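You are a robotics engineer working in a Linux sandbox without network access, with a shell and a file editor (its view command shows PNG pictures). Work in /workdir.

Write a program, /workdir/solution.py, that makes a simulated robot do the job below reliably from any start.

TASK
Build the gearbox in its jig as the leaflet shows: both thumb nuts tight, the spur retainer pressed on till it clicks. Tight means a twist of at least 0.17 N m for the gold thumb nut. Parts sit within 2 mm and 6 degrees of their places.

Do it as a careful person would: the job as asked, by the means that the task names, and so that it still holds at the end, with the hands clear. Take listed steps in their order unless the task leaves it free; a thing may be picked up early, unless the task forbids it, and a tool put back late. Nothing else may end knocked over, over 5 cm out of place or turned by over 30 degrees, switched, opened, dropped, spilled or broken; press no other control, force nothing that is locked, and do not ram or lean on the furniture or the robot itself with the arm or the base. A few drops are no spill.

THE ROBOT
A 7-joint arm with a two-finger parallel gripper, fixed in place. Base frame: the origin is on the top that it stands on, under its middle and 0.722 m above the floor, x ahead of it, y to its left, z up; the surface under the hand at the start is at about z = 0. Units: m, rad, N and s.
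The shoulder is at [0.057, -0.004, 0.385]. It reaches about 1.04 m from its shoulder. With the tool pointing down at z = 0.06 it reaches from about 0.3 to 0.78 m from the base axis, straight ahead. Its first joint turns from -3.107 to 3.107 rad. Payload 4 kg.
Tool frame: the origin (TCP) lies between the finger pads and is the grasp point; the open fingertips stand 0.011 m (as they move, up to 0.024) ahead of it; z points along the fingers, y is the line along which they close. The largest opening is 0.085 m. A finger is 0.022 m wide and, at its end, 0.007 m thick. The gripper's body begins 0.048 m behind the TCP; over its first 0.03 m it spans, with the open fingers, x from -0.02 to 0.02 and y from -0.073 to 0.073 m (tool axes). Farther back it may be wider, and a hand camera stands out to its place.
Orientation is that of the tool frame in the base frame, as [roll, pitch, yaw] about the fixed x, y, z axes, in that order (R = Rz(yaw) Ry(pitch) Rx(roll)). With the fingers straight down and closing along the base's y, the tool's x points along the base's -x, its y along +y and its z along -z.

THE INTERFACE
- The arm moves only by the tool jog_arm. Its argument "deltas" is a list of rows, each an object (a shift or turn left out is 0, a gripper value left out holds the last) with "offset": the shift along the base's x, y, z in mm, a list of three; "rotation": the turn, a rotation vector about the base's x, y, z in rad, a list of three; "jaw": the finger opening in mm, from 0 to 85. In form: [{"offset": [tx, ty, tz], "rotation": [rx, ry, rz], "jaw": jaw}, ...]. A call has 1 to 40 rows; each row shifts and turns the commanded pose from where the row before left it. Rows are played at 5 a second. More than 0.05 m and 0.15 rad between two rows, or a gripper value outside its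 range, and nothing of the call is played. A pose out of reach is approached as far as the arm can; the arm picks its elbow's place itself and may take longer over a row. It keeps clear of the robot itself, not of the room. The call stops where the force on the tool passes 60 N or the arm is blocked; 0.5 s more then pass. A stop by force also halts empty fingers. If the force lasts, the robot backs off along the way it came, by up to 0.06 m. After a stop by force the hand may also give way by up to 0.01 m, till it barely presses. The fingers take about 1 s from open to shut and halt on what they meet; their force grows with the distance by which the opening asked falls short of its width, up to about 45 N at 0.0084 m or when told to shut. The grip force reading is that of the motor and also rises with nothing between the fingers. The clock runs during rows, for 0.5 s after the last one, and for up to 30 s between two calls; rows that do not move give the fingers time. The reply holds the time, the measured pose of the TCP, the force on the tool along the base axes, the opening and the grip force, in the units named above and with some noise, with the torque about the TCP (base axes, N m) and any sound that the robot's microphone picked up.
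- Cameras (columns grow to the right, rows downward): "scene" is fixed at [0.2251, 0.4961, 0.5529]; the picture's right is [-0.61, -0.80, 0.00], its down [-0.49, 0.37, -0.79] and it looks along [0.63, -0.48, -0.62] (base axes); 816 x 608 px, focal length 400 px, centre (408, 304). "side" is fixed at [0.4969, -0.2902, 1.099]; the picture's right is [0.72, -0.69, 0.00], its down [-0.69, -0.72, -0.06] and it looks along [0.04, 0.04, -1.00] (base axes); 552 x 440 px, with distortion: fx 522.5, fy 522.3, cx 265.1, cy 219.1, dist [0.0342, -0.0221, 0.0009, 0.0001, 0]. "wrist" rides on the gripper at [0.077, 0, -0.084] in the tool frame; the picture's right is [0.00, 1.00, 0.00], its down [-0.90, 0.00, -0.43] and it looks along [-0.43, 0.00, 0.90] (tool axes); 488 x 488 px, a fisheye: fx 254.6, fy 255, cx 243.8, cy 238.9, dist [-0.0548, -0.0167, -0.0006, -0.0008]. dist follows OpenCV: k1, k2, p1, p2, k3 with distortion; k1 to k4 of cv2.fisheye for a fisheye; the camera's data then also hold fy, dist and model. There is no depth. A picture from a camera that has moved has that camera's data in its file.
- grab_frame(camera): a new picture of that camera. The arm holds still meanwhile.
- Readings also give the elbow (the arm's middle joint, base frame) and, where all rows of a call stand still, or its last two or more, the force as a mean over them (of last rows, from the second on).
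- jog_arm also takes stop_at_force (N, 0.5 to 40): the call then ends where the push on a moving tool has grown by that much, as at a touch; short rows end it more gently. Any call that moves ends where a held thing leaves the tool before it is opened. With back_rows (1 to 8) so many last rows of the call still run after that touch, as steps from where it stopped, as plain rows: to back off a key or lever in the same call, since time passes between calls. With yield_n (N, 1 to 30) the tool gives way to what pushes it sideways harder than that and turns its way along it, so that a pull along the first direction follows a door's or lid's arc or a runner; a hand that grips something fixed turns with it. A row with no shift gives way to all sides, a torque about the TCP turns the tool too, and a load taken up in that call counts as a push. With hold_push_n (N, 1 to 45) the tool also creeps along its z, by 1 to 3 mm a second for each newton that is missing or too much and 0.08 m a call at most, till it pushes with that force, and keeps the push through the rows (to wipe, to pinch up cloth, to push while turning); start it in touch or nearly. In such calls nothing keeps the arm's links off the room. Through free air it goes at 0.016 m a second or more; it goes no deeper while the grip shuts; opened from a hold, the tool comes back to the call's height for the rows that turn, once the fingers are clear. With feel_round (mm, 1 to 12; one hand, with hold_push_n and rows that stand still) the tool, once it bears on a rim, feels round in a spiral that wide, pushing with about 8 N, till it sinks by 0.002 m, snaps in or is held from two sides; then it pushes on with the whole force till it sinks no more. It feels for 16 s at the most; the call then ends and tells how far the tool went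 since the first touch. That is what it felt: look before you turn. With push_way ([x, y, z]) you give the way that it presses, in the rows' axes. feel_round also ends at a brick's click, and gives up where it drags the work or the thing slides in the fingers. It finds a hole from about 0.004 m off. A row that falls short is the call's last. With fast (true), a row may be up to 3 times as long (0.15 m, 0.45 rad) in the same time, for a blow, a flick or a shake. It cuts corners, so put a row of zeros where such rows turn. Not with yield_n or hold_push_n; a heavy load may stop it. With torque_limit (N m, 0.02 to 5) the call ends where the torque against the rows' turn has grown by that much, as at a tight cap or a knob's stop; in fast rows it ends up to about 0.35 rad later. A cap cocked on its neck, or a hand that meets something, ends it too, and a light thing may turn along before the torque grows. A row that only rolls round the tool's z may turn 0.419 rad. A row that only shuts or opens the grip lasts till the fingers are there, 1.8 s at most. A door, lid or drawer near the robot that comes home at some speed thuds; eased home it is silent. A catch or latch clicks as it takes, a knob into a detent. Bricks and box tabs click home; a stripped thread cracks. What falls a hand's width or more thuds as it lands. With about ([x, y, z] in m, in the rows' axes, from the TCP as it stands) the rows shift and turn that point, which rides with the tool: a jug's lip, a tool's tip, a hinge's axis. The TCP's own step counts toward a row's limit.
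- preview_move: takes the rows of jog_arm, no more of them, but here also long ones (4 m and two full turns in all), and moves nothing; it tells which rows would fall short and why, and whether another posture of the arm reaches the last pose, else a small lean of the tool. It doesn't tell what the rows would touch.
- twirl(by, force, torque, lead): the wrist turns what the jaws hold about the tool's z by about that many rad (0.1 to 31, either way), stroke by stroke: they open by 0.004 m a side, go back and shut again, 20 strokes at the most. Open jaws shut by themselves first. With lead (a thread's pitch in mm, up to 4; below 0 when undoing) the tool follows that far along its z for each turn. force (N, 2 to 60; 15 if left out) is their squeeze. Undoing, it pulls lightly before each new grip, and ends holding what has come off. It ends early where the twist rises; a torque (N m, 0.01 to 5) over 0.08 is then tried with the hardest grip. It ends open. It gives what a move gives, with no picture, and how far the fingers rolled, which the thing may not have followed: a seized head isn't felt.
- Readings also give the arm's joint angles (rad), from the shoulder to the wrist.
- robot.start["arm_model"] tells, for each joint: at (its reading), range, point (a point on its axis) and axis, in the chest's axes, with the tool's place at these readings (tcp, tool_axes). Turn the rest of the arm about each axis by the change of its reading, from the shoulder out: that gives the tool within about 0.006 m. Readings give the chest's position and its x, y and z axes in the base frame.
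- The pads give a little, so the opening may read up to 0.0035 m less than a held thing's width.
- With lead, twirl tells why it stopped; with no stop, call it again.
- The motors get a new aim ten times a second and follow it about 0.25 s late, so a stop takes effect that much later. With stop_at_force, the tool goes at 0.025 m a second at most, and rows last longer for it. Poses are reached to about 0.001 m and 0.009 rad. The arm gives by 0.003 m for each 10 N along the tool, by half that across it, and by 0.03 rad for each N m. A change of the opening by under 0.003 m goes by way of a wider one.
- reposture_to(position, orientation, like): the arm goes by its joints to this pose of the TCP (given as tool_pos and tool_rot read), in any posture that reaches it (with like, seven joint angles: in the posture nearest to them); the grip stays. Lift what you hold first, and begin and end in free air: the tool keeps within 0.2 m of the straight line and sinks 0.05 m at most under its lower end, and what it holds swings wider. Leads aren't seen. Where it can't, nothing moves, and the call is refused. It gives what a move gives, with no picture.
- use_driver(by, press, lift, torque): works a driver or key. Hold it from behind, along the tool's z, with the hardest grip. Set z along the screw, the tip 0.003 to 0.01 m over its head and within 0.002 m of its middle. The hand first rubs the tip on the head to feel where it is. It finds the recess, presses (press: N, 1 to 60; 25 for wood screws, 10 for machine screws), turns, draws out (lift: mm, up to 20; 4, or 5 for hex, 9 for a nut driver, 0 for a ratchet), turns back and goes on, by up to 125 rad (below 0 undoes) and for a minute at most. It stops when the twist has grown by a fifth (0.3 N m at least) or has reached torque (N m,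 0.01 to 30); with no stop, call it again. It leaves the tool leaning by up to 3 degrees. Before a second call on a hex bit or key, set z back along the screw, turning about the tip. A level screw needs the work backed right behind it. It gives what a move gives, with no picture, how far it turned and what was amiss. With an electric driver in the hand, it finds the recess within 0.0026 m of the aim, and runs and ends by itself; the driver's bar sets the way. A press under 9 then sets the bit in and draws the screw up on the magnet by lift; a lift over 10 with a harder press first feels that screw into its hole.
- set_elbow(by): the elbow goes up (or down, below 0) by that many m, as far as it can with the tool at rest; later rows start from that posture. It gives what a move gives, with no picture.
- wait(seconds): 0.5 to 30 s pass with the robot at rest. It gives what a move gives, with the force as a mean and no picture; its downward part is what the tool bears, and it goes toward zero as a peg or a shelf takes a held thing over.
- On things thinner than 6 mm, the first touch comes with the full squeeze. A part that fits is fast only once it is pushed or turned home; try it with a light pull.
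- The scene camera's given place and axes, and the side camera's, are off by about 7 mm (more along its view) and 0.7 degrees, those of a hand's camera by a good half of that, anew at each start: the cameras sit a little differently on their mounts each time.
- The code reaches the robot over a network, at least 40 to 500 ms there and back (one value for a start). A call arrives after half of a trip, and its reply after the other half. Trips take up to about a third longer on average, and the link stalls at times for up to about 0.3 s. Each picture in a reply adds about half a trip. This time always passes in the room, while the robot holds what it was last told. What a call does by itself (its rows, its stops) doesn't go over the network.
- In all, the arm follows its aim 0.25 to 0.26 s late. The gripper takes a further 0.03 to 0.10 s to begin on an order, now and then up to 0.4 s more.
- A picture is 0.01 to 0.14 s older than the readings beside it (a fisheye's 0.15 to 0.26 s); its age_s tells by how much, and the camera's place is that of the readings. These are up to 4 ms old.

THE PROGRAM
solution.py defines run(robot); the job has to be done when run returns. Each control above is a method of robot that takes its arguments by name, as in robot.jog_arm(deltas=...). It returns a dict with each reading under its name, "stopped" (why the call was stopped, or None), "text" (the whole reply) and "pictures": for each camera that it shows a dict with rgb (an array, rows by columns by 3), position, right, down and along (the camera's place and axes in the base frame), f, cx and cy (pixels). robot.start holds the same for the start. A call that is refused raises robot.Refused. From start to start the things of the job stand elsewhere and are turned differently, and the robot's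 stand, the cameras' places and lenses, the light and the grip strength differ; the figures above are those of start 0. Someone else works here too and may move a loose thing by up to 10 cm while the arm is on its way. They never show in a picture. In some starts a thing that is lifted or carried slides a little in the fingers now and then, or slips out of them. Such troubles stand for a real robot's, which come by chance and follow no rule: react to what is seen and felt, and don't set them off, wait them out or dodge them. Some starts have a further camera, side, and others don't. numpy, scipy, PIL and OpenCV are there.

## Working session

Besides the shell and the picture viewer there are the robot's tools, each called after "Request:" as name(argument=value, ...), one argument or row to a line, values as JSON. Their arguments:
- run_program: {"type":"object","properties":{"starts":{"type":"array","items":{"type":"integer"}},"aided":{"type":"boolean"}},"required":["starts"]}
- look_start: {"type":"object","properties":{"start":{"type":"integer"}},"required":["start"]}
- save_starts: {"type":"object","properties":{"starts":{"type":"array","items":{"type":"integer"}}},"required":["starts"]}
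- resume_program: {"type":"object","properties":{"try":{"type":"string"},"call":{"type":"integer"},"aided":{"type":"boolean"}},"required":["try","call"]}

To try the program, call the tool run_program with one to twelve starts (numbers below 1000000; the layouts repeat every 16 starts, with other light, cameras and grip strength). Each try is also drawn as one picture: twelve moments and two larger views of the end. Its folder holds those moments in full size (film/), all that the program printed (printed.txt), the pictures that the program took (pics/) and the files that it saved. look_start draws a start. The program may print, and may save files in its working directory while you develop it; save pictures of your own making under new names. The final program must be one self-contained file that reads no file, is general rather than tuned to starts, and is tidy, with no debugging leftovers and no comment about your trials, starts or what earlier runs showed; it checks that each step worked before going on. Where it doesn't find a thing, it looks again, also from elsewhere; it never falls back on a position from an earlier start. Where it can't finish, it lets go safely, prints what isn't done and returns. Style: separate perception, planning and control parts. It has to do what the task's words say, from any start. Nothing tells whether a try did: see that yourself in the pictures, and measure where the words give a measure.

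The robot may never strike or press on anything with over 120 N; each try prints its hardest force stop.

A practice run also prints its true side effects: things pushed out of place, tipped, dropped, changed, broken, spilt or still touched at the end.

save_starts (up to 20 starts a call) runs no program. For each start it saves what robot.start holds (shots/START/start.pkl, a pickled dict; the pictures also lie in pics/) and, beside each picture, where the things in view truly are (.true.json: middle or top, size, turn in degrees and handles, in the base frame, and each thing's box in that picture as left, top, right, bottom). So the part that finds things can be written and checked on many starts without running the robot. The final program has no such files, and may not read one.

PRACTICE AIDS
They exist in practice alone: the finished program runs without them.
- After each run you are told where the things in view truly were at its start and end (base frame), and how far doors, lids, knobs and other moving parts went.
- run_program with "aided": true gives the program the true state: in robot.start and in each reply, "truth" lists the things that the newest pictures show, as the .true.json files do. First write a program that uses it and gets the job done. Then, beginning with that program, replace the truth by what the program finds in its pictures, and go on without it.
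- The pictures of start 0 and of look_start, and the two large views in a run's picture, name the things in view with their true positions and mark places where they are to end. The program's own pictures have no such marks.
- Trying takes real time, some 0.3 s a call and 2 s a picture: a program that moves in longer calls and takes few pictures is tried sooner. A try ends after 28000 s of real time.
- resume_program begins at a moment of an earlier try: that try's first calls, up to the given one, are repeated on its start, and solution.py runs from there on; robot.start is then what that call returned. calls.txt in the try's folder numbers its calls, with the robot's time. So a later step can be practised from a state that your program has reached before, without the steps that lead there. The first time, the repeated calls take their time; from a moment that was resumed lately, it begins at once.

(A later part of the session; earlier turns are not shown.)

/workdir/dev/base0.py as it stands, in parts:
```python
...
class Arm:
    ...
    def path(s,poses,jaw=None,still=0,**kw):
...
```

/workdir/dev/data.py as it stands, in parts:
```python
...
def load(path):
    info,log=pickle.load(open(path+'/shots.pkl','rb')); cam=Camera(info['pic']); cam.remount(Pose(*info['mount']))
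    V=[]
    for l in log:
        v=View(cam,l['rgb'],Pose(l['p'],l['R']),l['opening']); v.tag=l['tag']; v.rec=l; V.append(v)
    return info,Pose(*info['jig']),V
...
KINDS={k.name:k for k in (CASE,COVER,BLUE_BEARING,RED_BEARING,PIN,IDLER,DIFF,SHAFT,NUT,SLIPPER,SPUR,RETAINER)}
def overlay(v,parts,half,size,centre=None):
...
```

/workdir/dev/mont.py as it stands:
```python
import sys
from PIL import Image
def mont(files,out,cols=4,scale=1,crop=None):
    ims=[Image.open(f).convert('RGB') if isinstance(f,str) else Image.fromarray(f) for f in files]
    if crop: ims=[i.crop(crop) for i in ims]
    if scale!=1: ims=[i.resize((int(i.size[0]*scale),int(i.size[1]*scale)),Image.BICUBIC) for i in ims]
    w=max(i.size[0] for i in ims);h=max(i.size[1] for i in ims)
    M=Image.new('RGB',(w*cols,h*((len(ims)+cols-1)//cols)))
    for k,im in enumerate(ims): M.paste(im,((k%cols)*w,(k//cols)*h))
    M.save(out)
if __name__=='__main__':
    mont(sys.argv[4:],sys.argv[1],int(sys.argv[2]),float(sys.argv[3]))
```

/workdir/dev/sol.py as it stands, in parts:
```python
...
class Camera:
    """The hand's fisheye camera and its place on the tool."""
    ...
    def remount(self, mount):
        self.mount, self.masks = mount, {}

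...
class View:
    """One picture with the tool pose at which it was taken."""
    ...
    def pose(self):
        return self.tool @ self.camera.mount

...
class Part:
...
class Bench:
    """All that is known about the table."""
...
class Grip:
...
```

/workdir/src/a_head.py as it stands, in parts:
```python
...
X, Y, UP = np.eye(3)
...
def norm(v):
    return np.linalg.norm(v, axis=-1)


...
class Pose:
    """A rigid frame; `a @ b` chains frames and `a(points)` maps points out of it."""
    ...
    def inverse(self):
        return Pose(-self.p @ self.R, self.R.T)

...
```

Request:
run_program(
  starts=[8,4,12],
  aided=true,
)

```text
start 8: the program ran to its end; ended at 1282 s after 729 calls; force stops 0; side effects: none; picture: runs/012_start8/film.png
truly, at the start (base frame, m): gearbox case middle [0.361, 0.323, 0.026], turned 0.0 degrees; small red bearing middle [0.406, 0.045, 0.004], turned 154.0 degrees; large blue bearing middle [0.239, 0.094, 0.004], turned 164.0 degrees; small red bearing middle [0.336, -0.027, 0.004], turned -112.0 degrees; large blue bearing middle [0.272, 0.218, 0.004], turned -109.0 degrees; idler pin middle [0.486, 0.248, 0.011], turned -78.0 degrees; top shaft middle [0.753, 0.124, 0.031], turned 57.0 degrees; differential gear middle [0.675, 0.033, 0.021], turned -62.0 degrees; idler gear middle [0.463, 0.058, 0.006], turned -72.0 degrees; gearbox cover middle [0.159, 0.318, 0.016], turned 151.0 degrees; slipper plate middle [0.773, 0.407, 0.004], turned 6.0 degrees; yellow spur gear middle [0.691, 0.2, 0.004], turned -38.0 degrees; gold thumb nut middle [0.503, 0.296, 0.006], turned -171.0 degrees; gold thumb nut middle [0.624, 0.225, 0.006], turned 72.0 degrees; spur retainer middle [0.398, 0.097, 0.007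], turned -73.0 degrees; gearbox leaflet middle [0.478, 0.483, 0.133], turned -2.0 degrees
truly, at the end (base frame, m): gearbox case middle [0.442, 0.195, 0.038], turned 1.0 degrees; small red bearing middle [0.408, 0.195, 0.025], turned 151.0 degrees; large blue bearing middle [0.239, 0.094, 0.004], turned 164.0 degrees; small red bearing middle [0.336, -0.027, 0.004], turned -112.0 degrees; large blue bearing middle [0.474, 0.196, 0.025], turned -120.0 degrees; idler pin middle [0.435, 0.195, 0.032], turned -89.0 degrees; top shaft middle [0.408, 0.195, 0.052], turned 52.0 degrees; differential gear middle [0.474, 0.196, 0.042], turned 19.0 degrees; idler gear middle [0.435, 0.195, 0.035], turned -110.0 degrees; gearbox cover middle [0.442, 0.196, 0.037], turned 1.0 degrees; slipper plate middle [0.773, 0.407, 0.004], turned 6.0 degrees; yellow spur gear middle [0.691, 0.2, 0.004], turned -38.0 degrees; gold thumb nut middle [0.519, 0.196, 0.059], turned 165.0 degrees; gold thumb nut middle [0.624, 0.225, 0.006], turned 72.0 degrees; spur retainer middle [0.398, 0.097, 0.007], turned -73.0 degrees; motor leaflet middle [-0.152, 0.508, 0.133], turned 1.0 degrees
large blue bearing: it is not where it was seen
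differential gear: it slipped out of the fingers
differential gear: it did not go into its place
differential gear: it did not go into its place
differential gear: it did not go into its place
top shaft: it did not go into its place
top shaft: it is not where it was seen
gold thumb nut: it did not come tight
Stopped because the gold thumb nut was not found. Not built in: gold thumb nut, gold thumb nut, large blue bearing, small red bearing, slipper plate, yellow spur gear, spur retainer.

start 4: the program ran to its end; ended at 1531 s after 722 calls; force stops 0; side effects: none; picture: runs/012_start4/film.png
truly, at the start (base frame, m): gearbox case middle [0.561, 0.056, 0.026], turned -36.0 degrees; small red bearing middle [0.351, 0.067, 0.004], turned -34.0 degrees; large blue bearing middle [0.637, -0.04, 0.004], turned -27.0 degrees; small red bearing middle [0.493, -0.193, 0.004], turned 66.0 degrees; large blue bearing middle [0.365, -0.195, 0.004], turned 106.0 degrees; idler pin middle [0.85, -0.145, 0.011], turned -158.0 degrees; top shaft middle [0.427, -0.163, 0.031], turned -137.0 degrees; differential gear middle [0.65, -0.059, 0.021], turned 43.0 degrees; idler gear middle [0.705, -0.337, 0.006], turned -17.0 degrees; gearbox cover middle [0.392, 0.191, 0.016], turned 97.0 degrees; slipper plate middle [0.407, -0.011, 0.004], turned 11.0 degrees; yellow spur gear middle [0.541, -0.326, 0.004], turned 85.0 degrees; gold thumb nut middle [0.744, -0.262, 0.006], turned -178.0 degrees; gold thumb nut middle [0.674, -0.222, 0.006], turned 110.0 degrees; spur retainer middle [0.222, -0.162, 0.007], turned 120.0 degrees; new rotor middle [0.248, 0.269, 0.057], turned -45.0 degrees
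truly, at the end (base frame, m): gearbox case middle [0.521, -0.102, 0.038], turned -44.0 degrees; small red bearing middle [0.351, 0.067, 0.004], turned -34.0 degrees; large blue bearing middle [0.637, -0.04, 0.004], turned -28.0 degrees; small red bearing middle [0.496, -0.079, 0.025], turned 41.0 degrees; large blue bearing middle [0.544, -0.126, 0.025], turned 133.0 degrees; idler pin middle [0.515, -0.097, 0.032], turned 165.0 degrees; top shaft middle [0.427, -0.163, 0.031], turned -137.0 degrees; differential gear middle [0.326, -0.209, 0.021], turned -15.0 degrees; idler gear middle [0.515, -0.097, 0.035], turned -67.0 degrees; gearbox cover middle [0.392, 0.191, 0.016], turned 97.0 degrees; slipper plate middle [0.407, -0.011, 0.004], turned 11.0 degrees; yellow spur gear middle [0.541, -0.326, 0.004], turned 85.0 degrees; gold thumb nut middle [0.744, -0.262, 0.006], turned -178.0 degrees; gold thumb nut middle [0.674, -0.222, 0.006], turned 110.0 degrees; spur retainer middle [0.222, -0.162, 0.007], turned 120.0 degrees
differential gear: it did not go into its place
differential gear: it did not go into its place
differential gear: it slipped out of the fingers
differential gear: it slipped out of the fingers
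differential gear: it did not go into its place
differential gear: it did not go into its place
differential gear: it did not go into its place
differential gear: it did not go into its place
Stopped because the differential gear could not be built in. Not built in: differential gear, top shaft, gearbox cover, gold thumb nut, gold thumb nut, large blue bearing, small red bearing, slipper plate, yellow spur gear, spur retainer.

start 12: the program ran to its end; ended at 2484 s after 959 calls; force stops 0; side effects: none; picture: runs/012_start12/film.png
truly, at the start (base frame, m): gearbox case middle [0.324, -0.536, 0.026], turned 66.0 degrees; small red bearing middle [0.215, -0.338, 0.004], turned -32.0 degrees; large blue bearing middle [0.368, -0.304, 0.004], turned 29.0 degrees; small red bearing middle [0.293, -0.296, 0.004], turned 62.0 degrees; large blue bearing middle [0.136, -0.352, 0.004], turned -79.0 degrees; idler pin middle [0.142, -0.488, 0.011], turned 77.0 degrees; top shaft middle [0.273, -0.349, 0.031], turned -147.0 degrees; differential gear middle [0.031, -0.759, 0.021], turned -160.0 degrees; idler gear middle [0.256, -0.824, 0.006], turned -141.0 degrees; gearbox cover middle [-0.001, -0.41, 0.016], turned -79.0 degrees; slipper plate middle [0.107, -0.759, 0.004], turned -107.0 degrees; yellow spur gear middle [0.042, -0.609, 0.004], turned 39.0 degrees; gold thumb nut middle [0.131, -0.816, 0.006], turned 47.0 degrees; gold thumb nut middle [0.075, -0.463, 0.006], turned -18.0 degrees; spur retainer middle [0.234, -0.269, 0.007], turned 18.0 degrees; gearbox leaflet middle [0.511, -0.49, 0.133], turned -88.0 degrees
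truly, at the end (base frame, m): gearbox case middle [0.194, -0.54, 0.038], turned -91.0 degrees; small red bearing middle [0.195, -0.506, 0.025], turned -13.0 degrees; large blue bearing middle [0.368, -0.304, 0.004], turned 29.0 degrees; small red bearing middle [0.293, -0.296, 0.004], turned 62.0 degrees; large blue bearing middle [0.194, -0.573, 0.025], turned -1.0 degrees; top shaft middle [0.195, -0.506, 0.052], turned -144.0 degrees; differential gear middle [0.194, -0.572, 0.042], turned 167.0 degrees; idler gear middle [0.194, -0.533, 0.035], turned 157.0 degrees; gearbox cover middle [0.194, -0.54, 0.037], turned -91.0 degrees; slipper plate middle [0.107, -0.759, 0.004], turned -107.0 degrees; yellow spur gear middle [0.042, -0.609, 0.004], turned 39.0 degrees; gold thumb nut middle [0.196, -0.463, 0.054], turned -61.0 degrees; gold thumb nut middle [0.193, -0.617, 0.054], turned -122.0 degrees; spur retainer middle [0.234, -0.269, 0.007], turned 18.0 degrees
large blue bearing: it is not where it was seen
idler gear: it did not go into its place
differential gear: it did not go into its place
differential gear: it did not go into its place
differential gear: it did not go into its place
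differential gear: it did not go into its place
differential gear: it did not go into its place
gold thumb nut: it did not come tight
gold thumb nut: it did not come tight
gold thumb nut: it did not come tight
Stopped because the gold thumb nut was not found. Not built in: gold thumb nut, large blue bearing, small red bearing, slipper plate, yellow spur gear, spur retainer.
```

```bash
cd /workdir; cut -c1-200 runs/012_start8/log.txt | head -190
```

```text
  86.1 mapped jig [440.9 195.2  12. ] -0.0 bare 0 cpu 6
 120.2  inspect #22 idler pin True guess [485.3 248.3  11. ] 0.00 | idler pin s0.54 at [485.6 248.1  11. ] tilt 0 ERR [-0.4  0.1  0. ] ttilt 0
 120.2 mapped jig [440.9 195.2  12. ] -0.0 bare 589 cpu 26
 120.2 ===== 0 gearbox case call 70 cpu 26
 120.2  plan direct True w 16 lean 0 tip 10.2 q [ 0.8  0.9  0.   1.9 -0.   0.3 -0.8]
 129.5   refit #23 confirm True gearbox case s0.47 at [361.2 322.5  25.5] tilt 0 ERR [ 0.2 -0.5 -0.5] ttilt 0 dyaw -0.2
 137.9   creep True [-0.1 -0.3 -0.1] F [0.7 0.1 0.3]
 139.4   grasp True 16 16.1 42.9 F [0.1 0.2 0.1]
 144.0   held #24 d [ 0.  -0.1 -0. ] [-0.   0.  -0.6] gearbox case s0.44 at [441.  195.4  66.6] tilt 0 ERR [ 1.   0.4 -0.4] ttilt 0 dyaw 0.4 | prior  [ 1.   0.3 -0.4] ttilt 0 dyaw -0.2
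 151.2   creep True [-0.8  0.1 -0.2] F [ 0.4 -0.1 -2.1]
 153.6   touch [ 0.9 -0.1  3.2] F [ 0.1 -0.8 -2.5]
 157.5   refit #25 seat True gearbox case s0.51 at [441.7 195.5  37.5] tilt 0 ERR [ 0.7  0.5 -0.5] ttilt 0 dyaw -0.3
 157.5 ===== 1 large blue bearing call 96 cpu 29
 162.1   refit #26 measure_hosts True gearbox case s0.45 at [441.2 195.5  37.5] tilt 0 ERR [ 0.2  0.5 -0.5] ttilt 0 dyaw -0.1
 162.1  plan direct True w 28 lean 0 tip 3.6 q [ 0.8  0.9  0.   2.3 -0.  -0.1 -0.3]
 168.7   refit #27 confirm False large blue bearing s0.01 at [270.1 222.7   4. ] tilt 0 ERR [23.1 63.7 -0. ] ttilt 0
 168.7 !! large blue bearing: it is not where it was seen
 180.7  inspect #29 large blue bearing False guess [272.4 218.1   4. ] 0.00 | large blue bearing s0.00 at [262.8 228.    4. ] tilt 0 ERR [15.8 69.   0. ] ttilt 0
 194.8  inspect #33 large blue bearing True guess [246.7 159.4   4. ] 0.63 | large blue bearing s0.60 at [246.9 159.    4. ] tilt 0 ERR [-0.1 -0.   0. ] ttilt 0
 200.3   refit #34 measure_hosts True gearbox case s0.49 at [441.2 194.7  37.5] tilt 0 ERR [ 0.2 -0.3 -0.5] ttilt 0 dyaw -0.2
 200.3  plan direct True w 28 lean 10 tip 3.6 q [ 0.7  0.9  0.   2.4 -0.4  0.1  0.3]
 211.6   refit #35 confirm True large blue bearing s0.66 at [246.7 159.8   4. ] tilt 0 ERR [-0.3  0.8  0. ] ttilt 0
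 219.6   creep True [ 0.  -0.8 -0.1] F [0.1 1.  0.8]
 221.1   grasp True 28 27.9 42.6 F [-0.1 -0.1  0.2]
 228.0   held #36 d [-0.1  0.  -0. ] [0. 0. 0.] large blue bearing s0.56 at [474.2 194.5  49.2] tilt 0 ERR [ 0.2 -0.5  0.2] ttilt 0 | prior  [ 0.3 -0.5  0.2] ttilt 0
 234.4   creep True [-0.3 -0.  -0. ] F [-0.7 -0.8 -0.2]
 236.3   touch [0.1 0.8 3.6] F [-0.4 -0.1  1.3]
 240.2   refit #37 seat True large blue bearing s0.71 at [474.  195.6  25. ] tilt 0 ERR [0.  0.6 0. ] ttilt 0
 240.2 ===== 2 small red bearing call 152 cpu 34
 244.8   refit #38 measure_hosts True gearbox case s0.38 at [441.1 195.2  37.5] tilt 0 ERR [ 0.1  0.2 -0.5] ttilt 0 dyaw -0.2
 244.8  plan direct True w 22 lean 0 tip 3.6 q [ 0.1  0.9  0.   2.2 -0.   0.1  0.9]
 249.4   refit #39 confirm True small red bearing s0.55 at [405.2  44.8   4. ] tilt 0 ERR [-0.8 -0.2  0. ] ttilt 0
 258.0   creep True [-0.6  0.4  0.7] F [-0.9 -0.1  0.5]
 259.5   grasp True 22 21.6 42.8 F [-0.   0.  -0.1]
 265.5   held #40 d [-0.3  0.   0. ] [0. 0. 0.] small red bearing s0.51 at [406.7 195.   49.1] tilt 0 ERR [-0.3  0.   0.1] ttilt 0 | prior  [-0.   0.2  0.1] ttilt 0
 272.7   creep True [-0.8  0.4 -0.1] F [-0.1  0.8  0.1]
 274.6   touch [ 0.2 -0.9  2.9] F [-0.8  0.6  0.2]
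 278.5   refit #41 seat True small red bearing s0.73 at [407.3 195.   25. ] tilt 0 ERR [0.3 0.  0. ] ttilt 0
 278.5 ===== 3 idler pin call 181 cpu 36
 283.0   refit #42 measure_hosts True gearbox case s0.35 at [441.8 195.   37.5] tilt 0 ERR [ 0.8  0.  -0.5] ttilt 0 dyaw -0.7
 283.0  plan direct True w 8 lean 0 tip 14.0 q [ 0.5  1.   0.   1.7 -0.   0.5  0.5]
 289.6   refit #43 confirm True idler pin s0.66 at [485.3 248.4  11. ] tilt 0 ERR [-0.7  0.4  0. ] ttilt 0
 295.9   creep True [-0.  -0.3 -0.1] F [0.  0.7 0.2]
 297.4   grasp True 8 7.7 42.5 F [-0.1  0.1 -0.1]
 301.6   held #44 d [ 4.5 -0.   1.1] [-0.  14.7 -0. ] idler pin s0.37 at [435.4 196.6  58.7] tilt 15 ERR [ 0.4  1.6 -1.3] ttilt 0 | prior  [-0.6  0.2  0.1] ttilt 0
 309.1   creep True [-0.6 -0.7 -0.1] F [ 0.2 -0.3  0. ]
 310.8   touch [-0.3 -0.4  8.9] F [-0.8 -0.9  0.9]
 310.8   >> jog_arm the tool went since the first touch: [0.0002, 0.0026, -0.0051] / stopped in row 10: it sank and bears again, or is held from two sides F [-0.7, -0.5, 0.3]
 316.5   press 12 {'feel_round': 3} [437.8 202.4  60.7] F [0.4 1.3 7.5] open 7.7
 319.0   touch [-0.1 -0.3  4. ] F [ 0.   1.2 -0.3]
 322.9   refit #45 seat True idler pin s0.62 at [436.5 199.6  32. ] tilt 0 ERR [3.5 5.6 0. ] ttilt 0
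 322.9 ===== 4 idler gear call 211 cpu 39
 326.8   refit #46 measure_hosts False gearbox case s0.26 at [440.4 194.6  37.5] tilt 0 ERR [ 0.4  0.6 -0.5] ttilt 0 dyaw -0.2
 326.8  plan direct True w 31 lean 0 tip 2.0 q [ 0.1  0.9  0.   2.  -0.   0.2  0.9]
 331.5   refit #47 confirm True idler gear s0.61 at [462.9  58.9   6. ] tilt 0 ERR [-0.1  0.9  0. ] ttilt 0
 340.1   creep True [-0.1 -0.4 -0.5] F [-0.7 -0.2 -0.4]
 341.6   grasp True 31 30.7 43.2 F [0.1 0.  1.6]
 348.1   held #48 d [-0.6  0.   0. ] [0. 0. 0.] idler gear s0.56 at [434.7 195.2  68.8] tilt 0 ERR [ 0.7  0.2 -0.2] ttilt 1 | prior  [ 1.3  0.3 -0.2] ttilt 1
 355.6   creep True [-0.8 -0.4 -0.5] F [-0.2  0.  -1.3]
 358.5   touch [ 0.1 -0.1  3. ] F [ 0.1 -0.5  0.8]
 362.4   refit #49 seat True idler gear s0.62 at [433.9 194.4  35. ] tilt 0 ERR [-0.1 -0.6  0. ] ttilt 0
 362.4 ===== 5 differential gear call 240 cpu 41
 366.5   refit #50 measure_hosts True large blue bearing s0.66 at [472.8 194.   25. ] tilt 0 ERR [-0.2  0.   0. ] ttilt 0
 366.5  plan direct True w 12 lean 0 tip 24.0 q [ 0.1  1.1  0.   1.2 -0.   0.8 -0.2]
 373.5   refit #51 confirm True differential gear s0.54 at [674.9  32.4  21. ] tilt 0 ERR [-0.1 -0.6  0. ] ttilt 0
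 379.7   creep True [-0.3  0.  -0.2] F [0.1 0.5 0.2]
 381.1   grasp True 12 12.1 43.3 F [-0.2 -0.1  0. ]
 382.6   >> reposture_to stopped: the held thing left the tool F [0.5, 1.1, 0.4]
 385.1 !! differential gear: it slipped out of the fingers
 396.8  inspect #53 differential gear False guess [502.8 182.6  14. ] 0.00 | differential gear s0.15 at [494.3 191.9  30.4] tilt 128 ERR [-123.7   81.9    9.4] ttilt 0
 421.1  inspect #57 differential gear True guess [617.1 110.   14. ] 0.53 | differential gear s0.58 at [618.1 109.7  21. ] tilt 0 ERR [ 0.1 -0.3  0. ] ttilt 0
 426.1   refit #58 measure_hosts True large blue bearing s0.66 at [473.1 193.9  25. ] tilt 0 ERR [ 0.1 -0.1  0. ] ttilt 0
 426.1  plan direct True w 12 lean 0 tip 24.0 q [ 0.2  1.   0.   1.4 -0.   0.7 -1.4]
 432.4   refit #59 confirm True differential gear s0.55 at [617.6 109.6  21. ] tilt 0 ERR [-0.4 -0.4  0. ] ttilt 0
 438.3   creep True [-0.3 -0.1  0.1] F [0.1 0.8 0.4]
 439.8   grasp True 12 12.0 43.1 F [-0.1  0.2 -0.1]
 446.2   held #60 d [ 8.2  0.  -8.5] [ 0.  14.4  0. ] differential gear s0.49 at [476.2 192.8  82.1] tilt 14 ERR [ 3.2 -1.2  8.1] ttilt 1 | prior  [0.4 0.  0.2] ttilt 1
 453.9   creep True [ 0.1 -0.5 -0.1] F [-0.3  0.   1.6]
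 455.1   touch [ 0.5 -0.4 17.8] F [-0.1 -0.6 -0.2]
 455.1   >> jog_arm the tool went since the first touch: [0.001, -0.0013, -0.0003] F [1.4, 1.2, 4.7]
 472.4   press 12 {'feel_round': 3} [476.6 191.5  76.1] F [ 0.8 -0.3  7.3] open 12.0
 474.7   touch [ 0.  -0.2 18.3] F [-0.7 -0.2  0.5]
 476.3 !! differential gear: it did not go into its place
 480.7   held #61 d [ 0.2 -0.  -0. ] [0. 0. 0.] differential gear s0.73 at [584.6  50.7  56. ] tilt 0 ERR [ 4.6 -2.3  7. ] ttilt 14 | prior  [ 4.5 -2.2  7. ] ttilt 14
 484.8   touch [ 0.7  0.8 15.2] F [0.5 0.  0.9]
 491.8   refit #62 measure_hosts True large blue bearing s0.68 at [472.6 195.   25. ] tilt 0 ERR [-0.4  0.   0. ] ttilt 0
 491.8  plan direct True w 12 lean 0 tip 24.0 q [ 0.1  1.   0.   1.6 -0.   0.6 -0.2]
 497.0   refit #63 confirm True differential gear s0.52 at [575.4  56.6  21. ] tilt 0 ERR [ 0.4 -0.4  0. ] ttilt 0
 505.0   creep True [0.4 0.6 0.1] F [ 0.7  0.1 -0.4]
 506.5   grasp True 12 12.2 42.8 F [ 0.2  0.2 -0.1]
 512.1   held #64 d [ 7.9 -0.  -5.6] [-0.  17.3 -0. ] differential gear s0.56 at [474.6 195.   78.7] tilt 17 ERR [2.6 0.  4.7] ttilt 1 | prior  [1.1 0.1 0.1] ttilt 1
 519.6   creep True [0.6 0.3 0.2] F [-0.4 -0.8 -0.5]
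 521.2   touch [ 1.1 -0.3 14.7] F [-0.4 -0.2  0.6]
 521.2   >> jog_arm the tool went since the first touch: [0.001, -0.0011, -0.0002] F [2.4, 1.7, 4.3]
 538.6   press 12 {'feel_round': 3} [480.4 193.1  75.5] F [ 1.1 -0.4  7.3] open 12.2
 541.0   touch [-0.1 -0.6 14.9] F [0.6 0.6 0.2]
 542.9 !! differential gear: it did not go into its place
 547.0   held #65 d [ 0.  0. -0.] [0. 0. 0.] differential gear s0.70 at [500.9  15.   56.4] tilt 0 ERR [ 3.9 -0.   3.4] ttilt 18 | prior  [ 3.9 -0.   3.4] ttilt 18
 551.4   touch [ 0.5 -0.1 12.2] F [0.4 0.1 0.3]
 558.1   refit #66 measure_hosts True large blue bearing s0.67 at [472.7 194.2  25. ] tilt 0 ERR [-0.3  0.2  0. ] ttilt 0
 558.1  plan direct True w 12 lean 0 tip 24.0 q [ 0.   0.9  0.   1.9 -0.   0.4 -0.2]
 563.6   refit #67 confirm True differential gear s0.43 at [496.9  14.6  21. ] tilt 0 ERR [-3.1  1.6  0. ] ttilt 24
 571.7   creep True [ 0.6 -0.1  0.5] F [-0.3  0.  -0.2]
 573.1   grasp True 12 11.7 43.1 F [-0.1  0.2  0.2]
 578.8   held #68 d [ 9.3  0.  -8.3] [-0.  12.6 -0. ] differential gear s0.48 at [477.5 194.1  81.9] tilt 13 ERR [ 2.5  0.1 10.9] ttilt 13 | prior  [-2.3  0.5  3.2] ttilt 13
 583.1   creep False [ 0.7 -0.5  3.6] F [ 0.3 -0.4  0.7]
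 584.4   touch [ 0.8 -0.4 21.6] F [0.2 0.3 1.1]
 584.4   >> jog_arm the tool went since the first touch: [-0.0025, 0.0019, -0.0003] F [-1.6, -1.9, 10.0]
 601.6   press 12 {'feel_round': 3} [471.4 195.8  80.7] F [ 0.2 -0.3  7.4] open 11.7
 604.1   touch [-0.3  1.1 21.1] F [0.3 0.2 0.4]
 605.8 !! differential gear: it did not go into its place
 610.2   held #69 d [-0.1  0.   0. ] [0. 0. 0.] differential gear s0.73 at [500.6  14.9  56.3] tilt 0 ERR [ 4.6 -0.1 10.3] ttilt 24 | prior  [ 4.7 -0.1 10.3] ttilt 24
 614.0   touch [ 0.2  0.4 18.3] F [-0.4  0.1 -0.1]
 620.7   refit #70 measure_hosts True large blue bearing s0.69 at [473.9 195.3  25. ] tilt 0 ERR [-0.1  0.3  0. ] ttilt 0
 620.7  plan direct True w 12 lean 0 tip 24.0 q [ 0.   0.9  0.   1.9 -0.   0.4  0.9]
 625.6   refit #71 confirm True differential gear s0.36 at [494.8  16.8  21. ] tilt 0 ERR [-2.2  1.8  0. ] ttilt 24
 633.7   creep True [ 0.4  0.7 -0.2] F [ 0.6 -0.7  0.3]
 635.1   grasp True 12 12.1 42.9 F [ 0.3 -0.2  0.8]
 641.1   held #72 d [-5.1 -0.   0. ] [0. 0. 0.] differential gear s0.40 at [469.4 193.5  74.3] tilt 0 ERR [1.4 0.5 0.3] ttilt 0 | prior  [6.  2.7 0.3] ttilt 0
 647.0   creep True [ 0.1 -0.1  0.3] F [ 0.8  0.7 -1. ]
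 649.9   touch [0.4 0.1 3. ] F [ 0.5 -0.1  0.3]
 653.8   refit #73 seat True differential gear s0.41 at [473.7 194.5  42. ] tilt 0 ERR [ 0.7 -0.5  0. ] ttilt 0
 653.8 ===== 6 top shaft call 411 cpu 48
 658.5   refit #74 measure_hosts True small red bearing s0.67 at [406.7 194.7  25. ] tilt 0 ERR [ 0.7 -0.3  0. ] ttilt 0
 658.5  plan direct True w 8 lean 0 tip 35.0 q [ 0.2  1.3  0.   0.6 -0.   1.2  0.3]
 666.7   refit #75 confirm True top shaft s0.47 at [752.9 124.8  31. ] tilt 0 ERR [-0.1  0.8 -0. ] ttilt 0
 675.0   creep True [-0.4 -0.7  1. ] F [ 0.7 -0.7  0. ]
 676.5   grasp True 8 7.8 42.9 F [-0.2  0.   0.1]
 685.0   held #76 d [  8.3   0.  -15. ] [0.  8.1 0. ] top shaft s0.50 at [410.1 197.   98.7] tilt 8 ERR [ 4.1  2.  14.7] ttilt 0 | prior  [ 0.6  0.1 -0. ] ttilt 0
 688.2   creep False [1.  0.2 7.2] F [ 0.5  1.1 -0.1]
 689.4   touch [ 0.9 -0.5 25.4] F [0.8 0.2 0.5]
 689.4   >> jog_arm the tool went since the first touch: [-0.0083, -0.0044, -0.0069] / stopped in row 10: it sank and bears again, or is held from two sides F [0.8, -0.9, 1.9]
 701.0   press 12 {'feel_round': 3} [397.4 189.4  82. ] F [-0.1  0.   7.4] open 7.6
 703.5   touch [-1.1 -0.6 16.9] F [ 0.1 -0.8 -0.1]
 703.5   >> jog_arm the tool went since the first touch: [0.0001, -0.003, -0.0009] F [1.7, -0.4, 6.8]
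 720.8   press 12 {'feel_round': 3} [396.8 185.5  79.8] F [-0.5 -0.2  7.4] open 7.6
 722.9   touch [-0.3  0.2 14.8] F [-0.3  0.   0.3]
 722.9   >> jog_arm the tool went since the first touch: [-0.0075, -0.0049, -0.0054] / stopped in row 10: it sank and bears again, or is held from two sides F [-0.2, 0.1, 1.2]
 730.4   press 12 {'feel_round': 3} [386.3 179.6  73.2] F [ 0.7 -0.4  7.2] open 7.6
 732.9   touch [ 0.1 -0.2  8.9] F [0.  0.1 0.3]
 735.3 !! top shaft: it did not go into its place
 738.5   held #77 d [-3.9  0.   0. ] [0. 0. 0.] top shaft s0.45 at [509.5  24.9  66.6] tilt 0 ERR [ 2.5  1.9 13.6] ttilt 17 | prior  [ 5.7  4.  13.1] ttilt 17
 742.1   touch [-0.6 -0.9 21.4] F [ 0.1 -0.2  1. ]
 749.5   refit #78 measure_hosts True small red bearing s0.72 at [408.3 195.9  25. ] tilt 0 ERR [ 0.3 -0.1  0. ] ttilt 0
 749.5  plan direct True w 8 lean 0 tip 35.0 q [ 0.1  0.9  0.   1.8 -0.   0.4  1. ]
 754.6   refit #79 confirm False top shaft s0.01 at [518.5  20.3  31. ] tilt 0 ERR [-28.5 -31.7  22. ] ttilt 99
 754.6 !! top shaft: it is not where it was seen
 770.2  inspect #81 top shaft True guess [512.2  26.2  14. ] 0.00 | top shaft s0.47 at [546.6  51.4   9.6] tilt 99 ERR [-0.4 -0.6  0.6] ttilt 99
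 776.6   refit #82 measure_hosts True small red bearing s0.70 at [408.6 195.6  25. ] tilt 0 ERR [ 0.6 -0.4  0. ] ttilt 0
 776.6  plan direct False w 8 lean 60 tip 35.0 q [0.3 1.5 0.  0.6 0.2 1.7 0.3]
 785.8   refit #83 confirm True top shaft s0.50 at [549.4  54.5   9.6] tilt 99 ERR [2.4 2.5 0.6] ttilt 99
 785.8  plan direct False w 8 lean 65 tip 35.0 q [0.3 1.4 0.  0.8 0.2 1.5 0.3]
 789.2   refit #84 confirm True top shaft s0.50 at [549.5  54.7   9.6] tilt 99 ERR [2.5 2.7 0.6] ttilt 99
 797.4   creep True [0.2 0.7 0. ] F [-0.4  0.1  0. ]
 798.9   grasp True 8 7.5 43.1 F [ 0.  -0.   0.2]
 814.9   held #85 d [-0.9 -0.  -0. ] [0. 0. 0.] top shaft s0.11 at [536.5  39.2  65.2] tilt 0 ERR [-2.5 -0.8  2.2] ttilt 1 | prior  [-2.2 -0.5  3.1] ttilt 1
 819.4   touch [ 0.5  0.1 11.6] F [0.2 0.3 1. ]
 830.2   refit #86 measure_hosts True small red bearing s0.71 at [408.2 196.1  25. ] tilt 0 ERR [0.2 0.1 0. ] ttilt 0
 830.2  plan direct True w 8 lean 0 tip 35.0 q [ 0.1  0.9  0.   1.7 -0.   0.5  0.9]
 835.7   refit #87 confirm True top shaft s0.33 at [539.4  41.   31. ] tilt 0 ERR [0.4 1.  0. ] ttilt 0
 843.8   creep True [0.1 0.6 0.3] F [-0.3  0.2 -0.3]
 845.2   grasp True 8 7.7 43.1 F [-0.  -0.2  0. ]
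 849.9   held #88 d [-1.3 -0.   0. ] [0. 0. 0.] top shaft s0.47 at [407.4 194.4  83.8] tilt 0 ERR [ 0.4 -0.6 -0.2] ttilt 0 | prior  [ 1.1  0.5 -0.2] ttilt 0
 857.0   creep True [-0.3  0.1 -0.3] F [-0.4  0.2 -0.9]
 859.6   touch [ 0.1 -0.1  3. ] F [-0.4  0.3 -0.2]
 863.5   refit #89 seat True top shaft s0.31 at [408.1 196.8  52. ] tilt 0 ERR [0.1 0.8 0. ] ttilt 0
 863.5 ===== 7 gearbox cover call 523 cpu 53
 867.3   refit #90 measure_hosts True gearbox case s0.41 at [441.6 195.3  37.5] tilt 0 ERR [-0.4  0.3 -0.5] ttilt 0 dyaw 0.3
 867.3  plan direct True w 59 lean 0 tip 15.0 q [ 1.4  0.9  0.   2.2 -0.   0.1  1.3]
 876.1   refit #91 confirm True gearbox cover s0.60 at [159.1 317.9  15.5] tilt 0 ERR [ 0.1 -0.1 -0.5] ttilt 0 dyaw 0.1
 881.6   creep True [ 0.1 -0.   0.3] F [ 0.9  0.1 -0.5]
 883.0   grasp True 59 58.9 41.8 F [ 0.4 -0.2  0.1]
 892.6   held #92 d [-0.2 -0.2  0. ] [0.  0.  0.3] gearbox cover s0.43 at [441.4 195.1 118.3] tilt 0 ERR [ 0.4  0.1 -0.7] ttilt 0 dyaw -0.9 | prior  [ 0.6 -0.  -0.7] ttilt 0 dyaw -0.6
 900.1   creep True [-0.3  0.4  0.7] F [ 0.3 -0.2 -1.9]
 907.8   touch [ 0.2 -0.1  3.1] F [ 0.1 -0.8  0.7]
 911.7   refit #93 seat True gearbox cover s0.47 at [442.6 195.4  36.5] tilt 0 ERR [ 0.6  0.4 -0.5] ttilt 0 dyaw -0.3
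 911.7 ===== 8 gold thumb nut call 552 cpu 56
 918.5   refit #94 measure_hosts True gearbox cover s0.48 at [442.  195.6  36.5] tilt 0 ERR [ 0.   0.6 -0.5] ttilt 0 dyaw -0.1
 918.5  plan direct True w 22 lean 0 tip 3.0 q [ 0.6  1.   0.   1.5 -0.   0.6  0.3]
 924.7   refit #95 confirm True gold thumb nut s0.62 at [502.3 296.4   6. ] tilt 0 ERR [-0.7  0.4 -0. ] ttilt 0
 932.8   creep True [-0.4 -0.1 -1. ] F [0.9 1.2 0.4]
 934.3   grasp True 22 21.1 42.3 F [-0.2  0.1  0.1]
 939.3   held #96 d [-3.3 -0.   0.6] [  0.  -14.8  -0. ] gold thumb nut s0.66 at [517.8 194.   88.4] tilt 15 ERR [-1.2 -2.  -0.6] ttilt 1 | prior  [ 0.1 -0.8  0.2] ttilt 1
 947.0   creep True [-0.   0.   0.4] F [ 0.4  0.1 -0.4]
 948.5   touch [ 0.1  0.4 18.4] F [-0.2 -0.7  0.9]
 948.5   >> jog_arm the tool went since the first touch: [-0.0034, -0.0002, -0.0106] / stopped in row 10: it sank and bears again, or is held from two sides F [1.6, 0.1, -1.6]
 956.5   press 12 {'feel_round': 3} [512.9 193.1  79.6] F [-1.1 -1.5  7.4] open 21.1
 959.3   touch [-0.2 -0.3  7.9] F [-0.4  0.   0.2]
 959.3   >> twirl fingers rolled: 7.505 / strokes: 3 / stopped: the grip shut on nothing F [0.7, 0.0, 0.5]
 997.0   >> twirl fingers rolled: 0.0 / strokes: 0 / stopped: the jaws are shut, and hold nothing F [-0.3, 0.3, -1.0]
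```

```bash
cd /workdir; for s in 4 12; do echo S$s; grep -E "held #|twirl|!!|left the|REFUSED|inspect" runs/012_start$s/log.txt | sed -E 's/ at \[[^]]*\]//; s/ +/ /g; s/guess \[[^]]*\]//' | cut -c1-170 | head -46; done
cat > dev/rd.py <<'E'
import sys; sys.path.insert(0,'/workdir/dev')
from data import *
def read(path):
    f=open(path+'/shots.pkl','rb'); R=[]
    while True:
        try: R.append(pickle.load(f))
        except Exception: break
    cam=Camera(R[0]['pic']); M=[r for r in R if 'mount' in r]; info=M[-1] if M else {}; info['start']=R[0]['start']
    if M: cam.remount(Pose(*info['mount']))
    V=[]
    for r in R:
        if 'png' in r:
            v=View(cam,cv2.imdecode(r['png'],1),Pose(r['p'],r['R']),r['opening']); v.rec=r; v.tag=r['tag']; v.n=r['n']; V.append(v)
    return info,V
def bench_at(info,v):
    s=v.rec['state']; B=Bench(()); B.jig=Pose(*info['jig']); B.obstacles,B.fixtures,B.bare_table=info['ob'],info['fx'],info['bare']
    B.parts=[Part(KINDS[n],p and Pose(*p),sc,d) for n,p,sc,d in s['parts']]; B.built=[B.parts[i] for i in s['built']]
    held=None
    if s['held']:
        i,h,p,R=s['held']; held=(B.parts[i],Grip(B.parts[i].kind.holds[h],Pose(p,R)))
    return B,held
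def truth_of(v,part):
    c=part.pose(part.kind.height/2*UP); T=[t for t in v.rec['truth'] or [] if t['name']==part.kind.name]
    return min(T,key=lambda t:norm(np.array(t['centre'])*1000-c)) if T else None
E
cat > tmp/t16.py <<'E'
import sys; sys.path.insert(0,'dev')
from rd import *
ims=[]
for s,ns in ((8,(24,36,44,48,60,76,92,96)),):
    info,V=read(f'runs/012_start{s}')
    for n in ns:
        v=V[n]; B,(part,g)=bench_at(info,v); p=Part(part.kind,v.tool@g.pose.inverse())
        v.rgb=np.uint8(255*(v.rgb/255)**.7); ims.append(overlay(v,[p],55 if part.kind.is_round else 200,390))
mont(ims,'tmp/m.png',4)
E
python3 tmp/t16.py
```

```text
S4
 141.4 inspect #22 large blue bearing False  0.00 | large blue bearing s0.00 tilt 0 ERR [-0.1 -0.4 0. ] ttilt 0
 237.7 inspect #36 spur retainer True  0.00 | spur retainer s0.50 tilt 6 ERR [ 0.4 0.3 -1.8] ttilt 0
 252.3 inspect #38 idler pin False  0.00 | idler pin s0.00 tilt 0 ERR [-220.9 3.5 0. ] ttilt 0
 266.8 inspect #40 idler pin False  0.22 | idler pin s0.09 tilt 52 ERR [-756. -445.3 -0. ] ttilt 0
 291.7 inspect #43 idler pin False  0.22 | idler pin s0.15 tilt 90 ERR [-540.8 -433.2 -7. ] ttilt 0
 320.9 inspect #46 idler pin False  0.21 | idler pin s0.15 tilt 90 ERR [-529. -433.7 -7. ] ttilt 0
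 412.7 inspect #60 idler pin False  0.22 | idler pin s0.05 tilt 90 ERR [-771.4 -459.2 -7. ] ttilt 0
 437.0 inspect #63 idler pin False  0.19 | idler pin s0.21 tilt 0 ERR [-730.3 -277.5 0. ] ttilt 0
 451.7 inspect #65 idler pin False  0.18 | idler pin s0.12 tilt 45 ERR [-733.1 -426.8 -0.5] ttilt 0
 480.2 held #67 d [-0.1 0. 0. ] [-0. -0. 0.] gearbox case s0.38 tilt 0 ERR [-0.1 -0.5 0.2] ttilt 0 dyaw -0.2 | prior [-0.1 -0.5 0.2] ttilt 0 dyaw -0.2
 529.2 held #71 d [ 0.1 -0. 0. ] [0. 0. 0.] large blue bearing s0.51 tilt 0 ERR [-0.2 0.5 0.7] ttilt 0 | prior [-0.3 0.5 0.7] ttilt 0
 576.0 held #75 d [-0.3 -0. -0. ] [0. 0. 0.] small red bearing s0.44 tilt 0 ERR [-0.1 0.2 -0. ] ttilt 0 | prior [ 0.2 0.1 -0. ] ttilt 0
 605.8 inspect #78 idler pin False  0.30 | idler pin s0.02 tilt 0 ERR [-303.4 216.1 0. ] ttilt 0
 620.7 inspect #80 idler pin False  0.27 | idler pin s0.01 tilt 0 ERR [-494.8 -47.5 0. ] ttilt 0
 632.4 inspect #82 idler pin False  0.23 | idler pin s0.10 tilt 90 ERR [-342.2 -29.4 -7. ] ttilt 0
 729.9 inspect #97 idler pin True  0.27 | idler pin s0.37 tilt 0 ERR [ 0.3 -0.7 0. ] ttilt 0
 768.2 held #100 d [-2.6 0. -0. ] [0. 0. 0.] idler pin s0.37 tilt 0 ERR [-0.4 -0.3 -1.2] ttilt 1 | prior [ 2.1 -0.8 -0.3] ttilt 1
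 822.5 held #104 d [ 0.2 -0. 0. ] [0. 0. 0.] idler gear s0.55 tilt 0 ERR [ 0.3 -0.6 -0.2] ttilt 0 | prior [ 0.2 -0.4 -0.2] ttilt 0
 865.3 held #108 d [ 6.2 0. -8.2] [-0. 12.5 0. ] differential gear s0.56 tilt 12 ERR [ 1.6 -1.4 7.9] ttilt 0 | prior [ 0.4 -0.3 0.2] ttilt 0
 933.2 !! differential gear: it did not go into its place
 938.9 held #109 d [ 1.4 -0. -0. ] [0. 0. 0.] differential gear s0.78 tilt 0 ERR [ 2.7 -2.7 5.7] ttilt 1 | prior [ 1.6 -1.9 6.1] ttilt 1
 980.7 held #112 d [ 5.1 -0. -5.6] [ 0. 16.2 0. ] differential gear s0.62 tilt 16 ERR [ 1.6 -1. 4.6] ttilt 0 | prior [ 2.2 -1.3 -0.2] ttilt 0
1055.0 !! differential gear: it did not go into its place
1058.4 held #113 d [ 0.3 -0. 0. ] [0. 0. 0.] differential gear s0.77 tilt 0 ERR [ 1.4 -1.1 2.6] ttilt 9 | prior [ 1.2 -0.9 2.7] ttilt 9
1088.9 !! differential gear: it slipped out of the fingers
1107.5 inspect #117 differential gear True  0.00 | differential gear s0.64 tilt 0 ERR [-0.3 -0. 0. ] ttilt 0
1131.2 !! differential gear: it slipped out of the fingers
1143.2 inspect #121 differential gear True  0.00 | differential gear s0.63 tilt 0 ERR [-0.1 -0. 0. ] ttilt 0
1173.1 held #124 d [ 7.1 -0. -8.9] [-0. 12.8 -0. ] differential gear s0.52 tilt 13 ERR [ 1.6 -2. 8.4] ttilt 0 | prior [ 0.5 0.3 -0. ] ttilt 0
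1237.2 !! differential gear: it did not go into its place
1242.0 held #125 d [1.2 0. 0. ] [0. 0. 0.] differential gear s0.77 tilt 0 ERR [ 2. -3.4 6.4] ttilt 2 | prior [ 1.6 -2.4 6.7] ttilt 2
1277.4 held #128 d [ 6.7 -0. -7. ] [ 0. 14.2 0. ] differential gear s0.54 tilt 14 ERR [ 1.4 -1. 6.2] ttilt 0 | prior [ 0.3 0.1 -0.1] ttilt 0
1341.4 !! differential gear: it did not go into its place
1347.0 held #129 d [1.2 0. 0. ] [0. 0. 0.] differential gear s0.80 tilt 0 ERR [ 3.1 -2.1 4.7] ttilt 2 | prior [ 2.2 -1.4 4.9] ttilt 2
1388.3 held #132 d [ 2.2 -0. -6.1] [-0. 8.2 0. ] differential gear s0.59 tilt 8 ERR [ 2.2 -0.8 5.8] ttilt 0 | prior [ 3. -1. 0.] ttilt 0
1430.2 !! differential gear: it did not go into its place
1434.4 held #133 d [-1.5 -0. 0. ] [0. 0. 0.] differential gear s0.72 tilt 0 ERR [1.5 0.5 4.9] ttilt 12 | prior [3. 0.3 4.6] ttilt 12
1472.0 held #136 d [ 4.7 0. -7.9] [-0. 14.6 -0. ] differential gear s0.56 tilt 14 ERR [ 2.4 -0.2 7.1] ttilt 0 | prior [ 3. -0.4 -0.1] ttilt 0
1515.0 !! differential gear: it did not go into its place
1520.9 held #137 d [-3.2 -0. 0. ] [0. 0. 0.] differential gear s0.69 tilt 0 ERR [ 2.5 -0.8 5.2] ttilt 22 | prior [ 5.5 -1.2 4.4] ttilt 22
1529.1 !! Stopped because the differential gear could not be built in. Not built in: differential gear, top shaft, gearbox cover, gold thumb nut, gold thumb nut, large bl
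S12
 109.5 inspect #20 idler pin True  0.00 | idler pin s0.46 tilt 0 ERR [-0.2 0. 0. ] ttilt 0
 142.9 held #22 d [ 0. 0. -0.] [0. 0. 0.2] gearbox case s0.40 tilt 0 ERR [-0. 0. -0.4] ttilt 0 dyaw -0.1 | prior [ 0. 0. -0.4] ttilt 0 dyaw 0.1
 167.1 !! large blue bearing: it is not where it was seen
 181.7 inspect #27 large blue bearing False  0.00 | large blue bearing s0.01 tilt 0 ERR [ 7.6 -47.8 0. ] ttilt 0
 195.6 inspect #31 large blue bearing True  0.64 | large blue bearing s0.59 tilt 0 ERR [ 0.5 -0.1 0. ] ttilt 0
 224.5 held #34 d [ 0.4 0. -0. ] [0. 0. 0.] large blue bearing s0.62 tilt 0 ERR [-0.4 0.3 0. ] ttilt 0 | prior [-0.1 0.5 0. ] ttilt 0
 261.8 held #38 d [-0.8 -0. 0. ] [0. 0. 0.] small red bearing s0.58 tilt 0 ERR [ 0.1 0.3 -0.2] ttilt 0 | prior [-0.3 -0.3 -0.2] ttilt 0
 299.5 held #42 d [ 4.2 -0. -0.2] [ 0. 11. 0.] idler pin s0.51 tilt 11 ERR [-1.7 -1.9 0. ] ttilt 1 | prior [-0.2 -0.5 0. ] ttilt 1
 358.5 held #46 d [ 1.5 -0. -6.3] [ 0. -13.1 -0. ] idler gear s0.28 tilt 13 ERR [-0.3 0.2 5.8] ttilt 0 | prior [-0.2 -0.3 -0.2] ttilt 0
 403.7 !! idler gear: it did not go into its place
 406.6 held #47 d [-1.2 -0. 5.3] [ 0. -8.9 -0. ] idler gear s0.40 tilt 9 ERR [ 2. -2.2 -2. ] ttilt 25 | prior [0.1 0.9 2.8] ttilt 25
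 446.9 held #50 d [-0.2 -0. 0. ] [0. 0. 0.] idler gear s0.53 tilt 0 ERR [-0.4 -0.1 0.1] ttilt 0 | prior [-0.4 -0.2 0.1] ttilt 0
 483.9 held #54 d [ 3.3 -0. -4.7] [ 0. 3.4 -0. ] differential gear s0.61 tilt 3 ERR [ 0.3 -2. 5.3] ttilt 0 | prior [-0. -0.8 0.2] ttilt 0
 521.8 !! differential gear: it did not go into its place
 527.2 held #55 d [-5.5 -0. -0. ] [0. 0. 0.] differential gear s0.75 tilt 0 ERR [-0.4 0.6 3.6] ttilt 16 | prior [ 0.2 -4.9 4.2] ttilt 16
 563.0 held #58 d [ 7.1 0. -6.7] [-0. 14.2 -0. ] differential gear s0.57 tilt 14 ERR [ 0.5 -2.3 6.3] ttilt 0 | prior [ 0. -0.4 0.2] ttilt 0
 593.3 !! differential gear: it did not go into its place
 598.9 held #59 d [-8.1 -0. -3. ] [ 0. -24.4 -0. ] differential gear s0.80 tilt 24 ERR [ 0.9 -5.6 8.2] ttilt 21 | prior [ 0.7 -4. 5.2] ttilt 21
 632.8 held #62 d [ 7.2 0. -8.1] [ 0. 14.1 0. ] differential gear s0.64 tilt 14 ERR [ 0.6 -2.4 7.5] ttilt 0 | prior [ 0. -0.4 -0. ] ttilt 0
 660.5 !! differential gear: it did not go into its place
 666.0 held #63 d [-0.5 -0. 0. ] [0. 0. 0.] differential gear s0.75 tilt 0 ERR [-0.2 -4.4 6.4] ttilt 16 | prior [-0.1 -4.9 6.3] ttilt 16
 696.8 held #66 d [ 7.4 -0. -8.3] [ 0. 15.3 0. ] differential gear s0.62 tilt 15 ERR [ 0.5 -2.2 8.1] ttilt 0 | prior [ 0.1 -0.4 0.5] ttilt 0
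 746.0 !! differential gear: it did not go into its place
 751.6 held #67 d [-1.9 0. 0. ] [0. 0. 0.] differential gear s0.63 tilt 0 ERR [ 0. -4.2 6.6] ttilt 22 | prior [ 0.2 -6.1 6.1] ttilt 22
 785.0 held #70 d [ 2.7 0. -6.9] [ 0. 14.3 0. ] differential gear s0.52 tilt 15 ERR [ 1. -2.8 6.3] ttilt 0 | prior [ 1.6 -5.2 0.1] ttilt 0
 815.0 !! differential gear: it did not go into its place
 820.7 held #71 d [-1. -0. 0.] [0. 0. 0.] differential gear s0.67 tilt 0 ERR [ 0. -3.8 4.3] ttilt 18 | prior [ 0.1 -4.7 4.1] ttilt 18
 852.2 held #74 d [-3.2 -0. -0. ] [0. 0. 0.] differential gear s0.46 tilt 0 ERR [-0.1 -1.9 0.1] ttilt 1 | prior [ 0.6 -4.9 0.1] ttilt 1
 888.7 held #78 d [-0.9 0. 0. ] [0. 0. 0.] top shaft s0.38 tilt 0 ERR [ 0.1 0.2 -0. ] ttilt 0 | prior [ 0.3 -0.6 -0. ] ttilt 0
 934.8 held #82 d [-3.7 -0.5 1.1] [ 0. -2.7 0.9] gearbox cover s0.44 tilt 2 ERR [-0.2 3.1 -1.1] ttilt 0 dyaw -0.4 | prior [-0.7 0.1 0.1] ttilt 0 dyaw 0.5
 987.6 held #86 d [-5.3 0. 6.4] [-0. -4. 0.] gold thumb nut s0.70 tilt 4 ERR [ 2.7 4. -6.4] ttilt 0 | prior [-0.3 0.2 -0. ] ttilt 0
1005.3 >> twirl fingers rolled: 2.269 / strokes: 2 / stopped: the grip shut on nothing F [-0.4, -0.8, 0.4]
1026.8 >> twirl fingers rolled: 15.882 / strokes: 8 F [0.3, 0.7, -0.2]
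1099.3 >> twirl fingers rolled: 15.708 / strokes: 6 F [-1.0, 0.6, -0.8]
1169.1 >> twirl fingers rolled: 15.708 / strokes: 6 F [0.0, -0.8, 0.9]
1238.6 >> twirl fingers rolled: 15.708 / strokes: 6 F [0.6, -0.3, -0.1]
1308.4 !! gold thumb nut: it did not come tight
1321.5 inspect #88 gold thumb nut False  0.00 | gold thumb nut s0.14 tilt 0 ERR [69.6 15.5 48. ] ttilt 0
1338.0 inspect #92 gold thumb nut True  0.66 | gold thumb nut s0.68 tilt 0 ERR [ 0.7 -0.6 0. ] ttilt 0
1365.5 held #95 d [-5.7 0. 6.8] [ 0. -4.1 -0. ] gold thumb nut s0.71 tilt 4 ERR [ 3.3 4.8 -6.5] ttilt 0 | prior [0. 0.5 0.3] ttilt 0
1383.9 >> twirl fingers rolled: 14.835 / strokes: 6 F [-0.9, 0.4, 0.7]
1444.9 >> twirl fingers rolled: 15.708 / strokes: 6 F [-0.1, 0.5, -0.4]
1515.4 >> twirl fingers rolled: 7.575 / strokes: 5 / stopped: the twist at the wrist rose to the torque asked for F [0.3, -0.8, -0.1]
1600.6 held #99 d [-5.8 0. 8.5] [-0. 19.2 0. ] gold thumb nut s0.36 tilt 19 ERR [ -2.3 3.9 -10.3] ttilt 0 | prior [0.1 0. 0. ] ttilt 0
1631.0 held #102 d [-6.8 0. 7.4] [-0. -4.6 0. ] gold thumb nut s0.67 tilt 5 ERR [-4.7 3.9 -7. ] ttilt 0 | prior [-0.1 -0.5 0.4] ttilt 0
1640.0 >> twirl fingers rolled: 4.189 / strokes: 2 / stopped: the grip shut on nothing F [0.8, -0.4, 1.4]
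```

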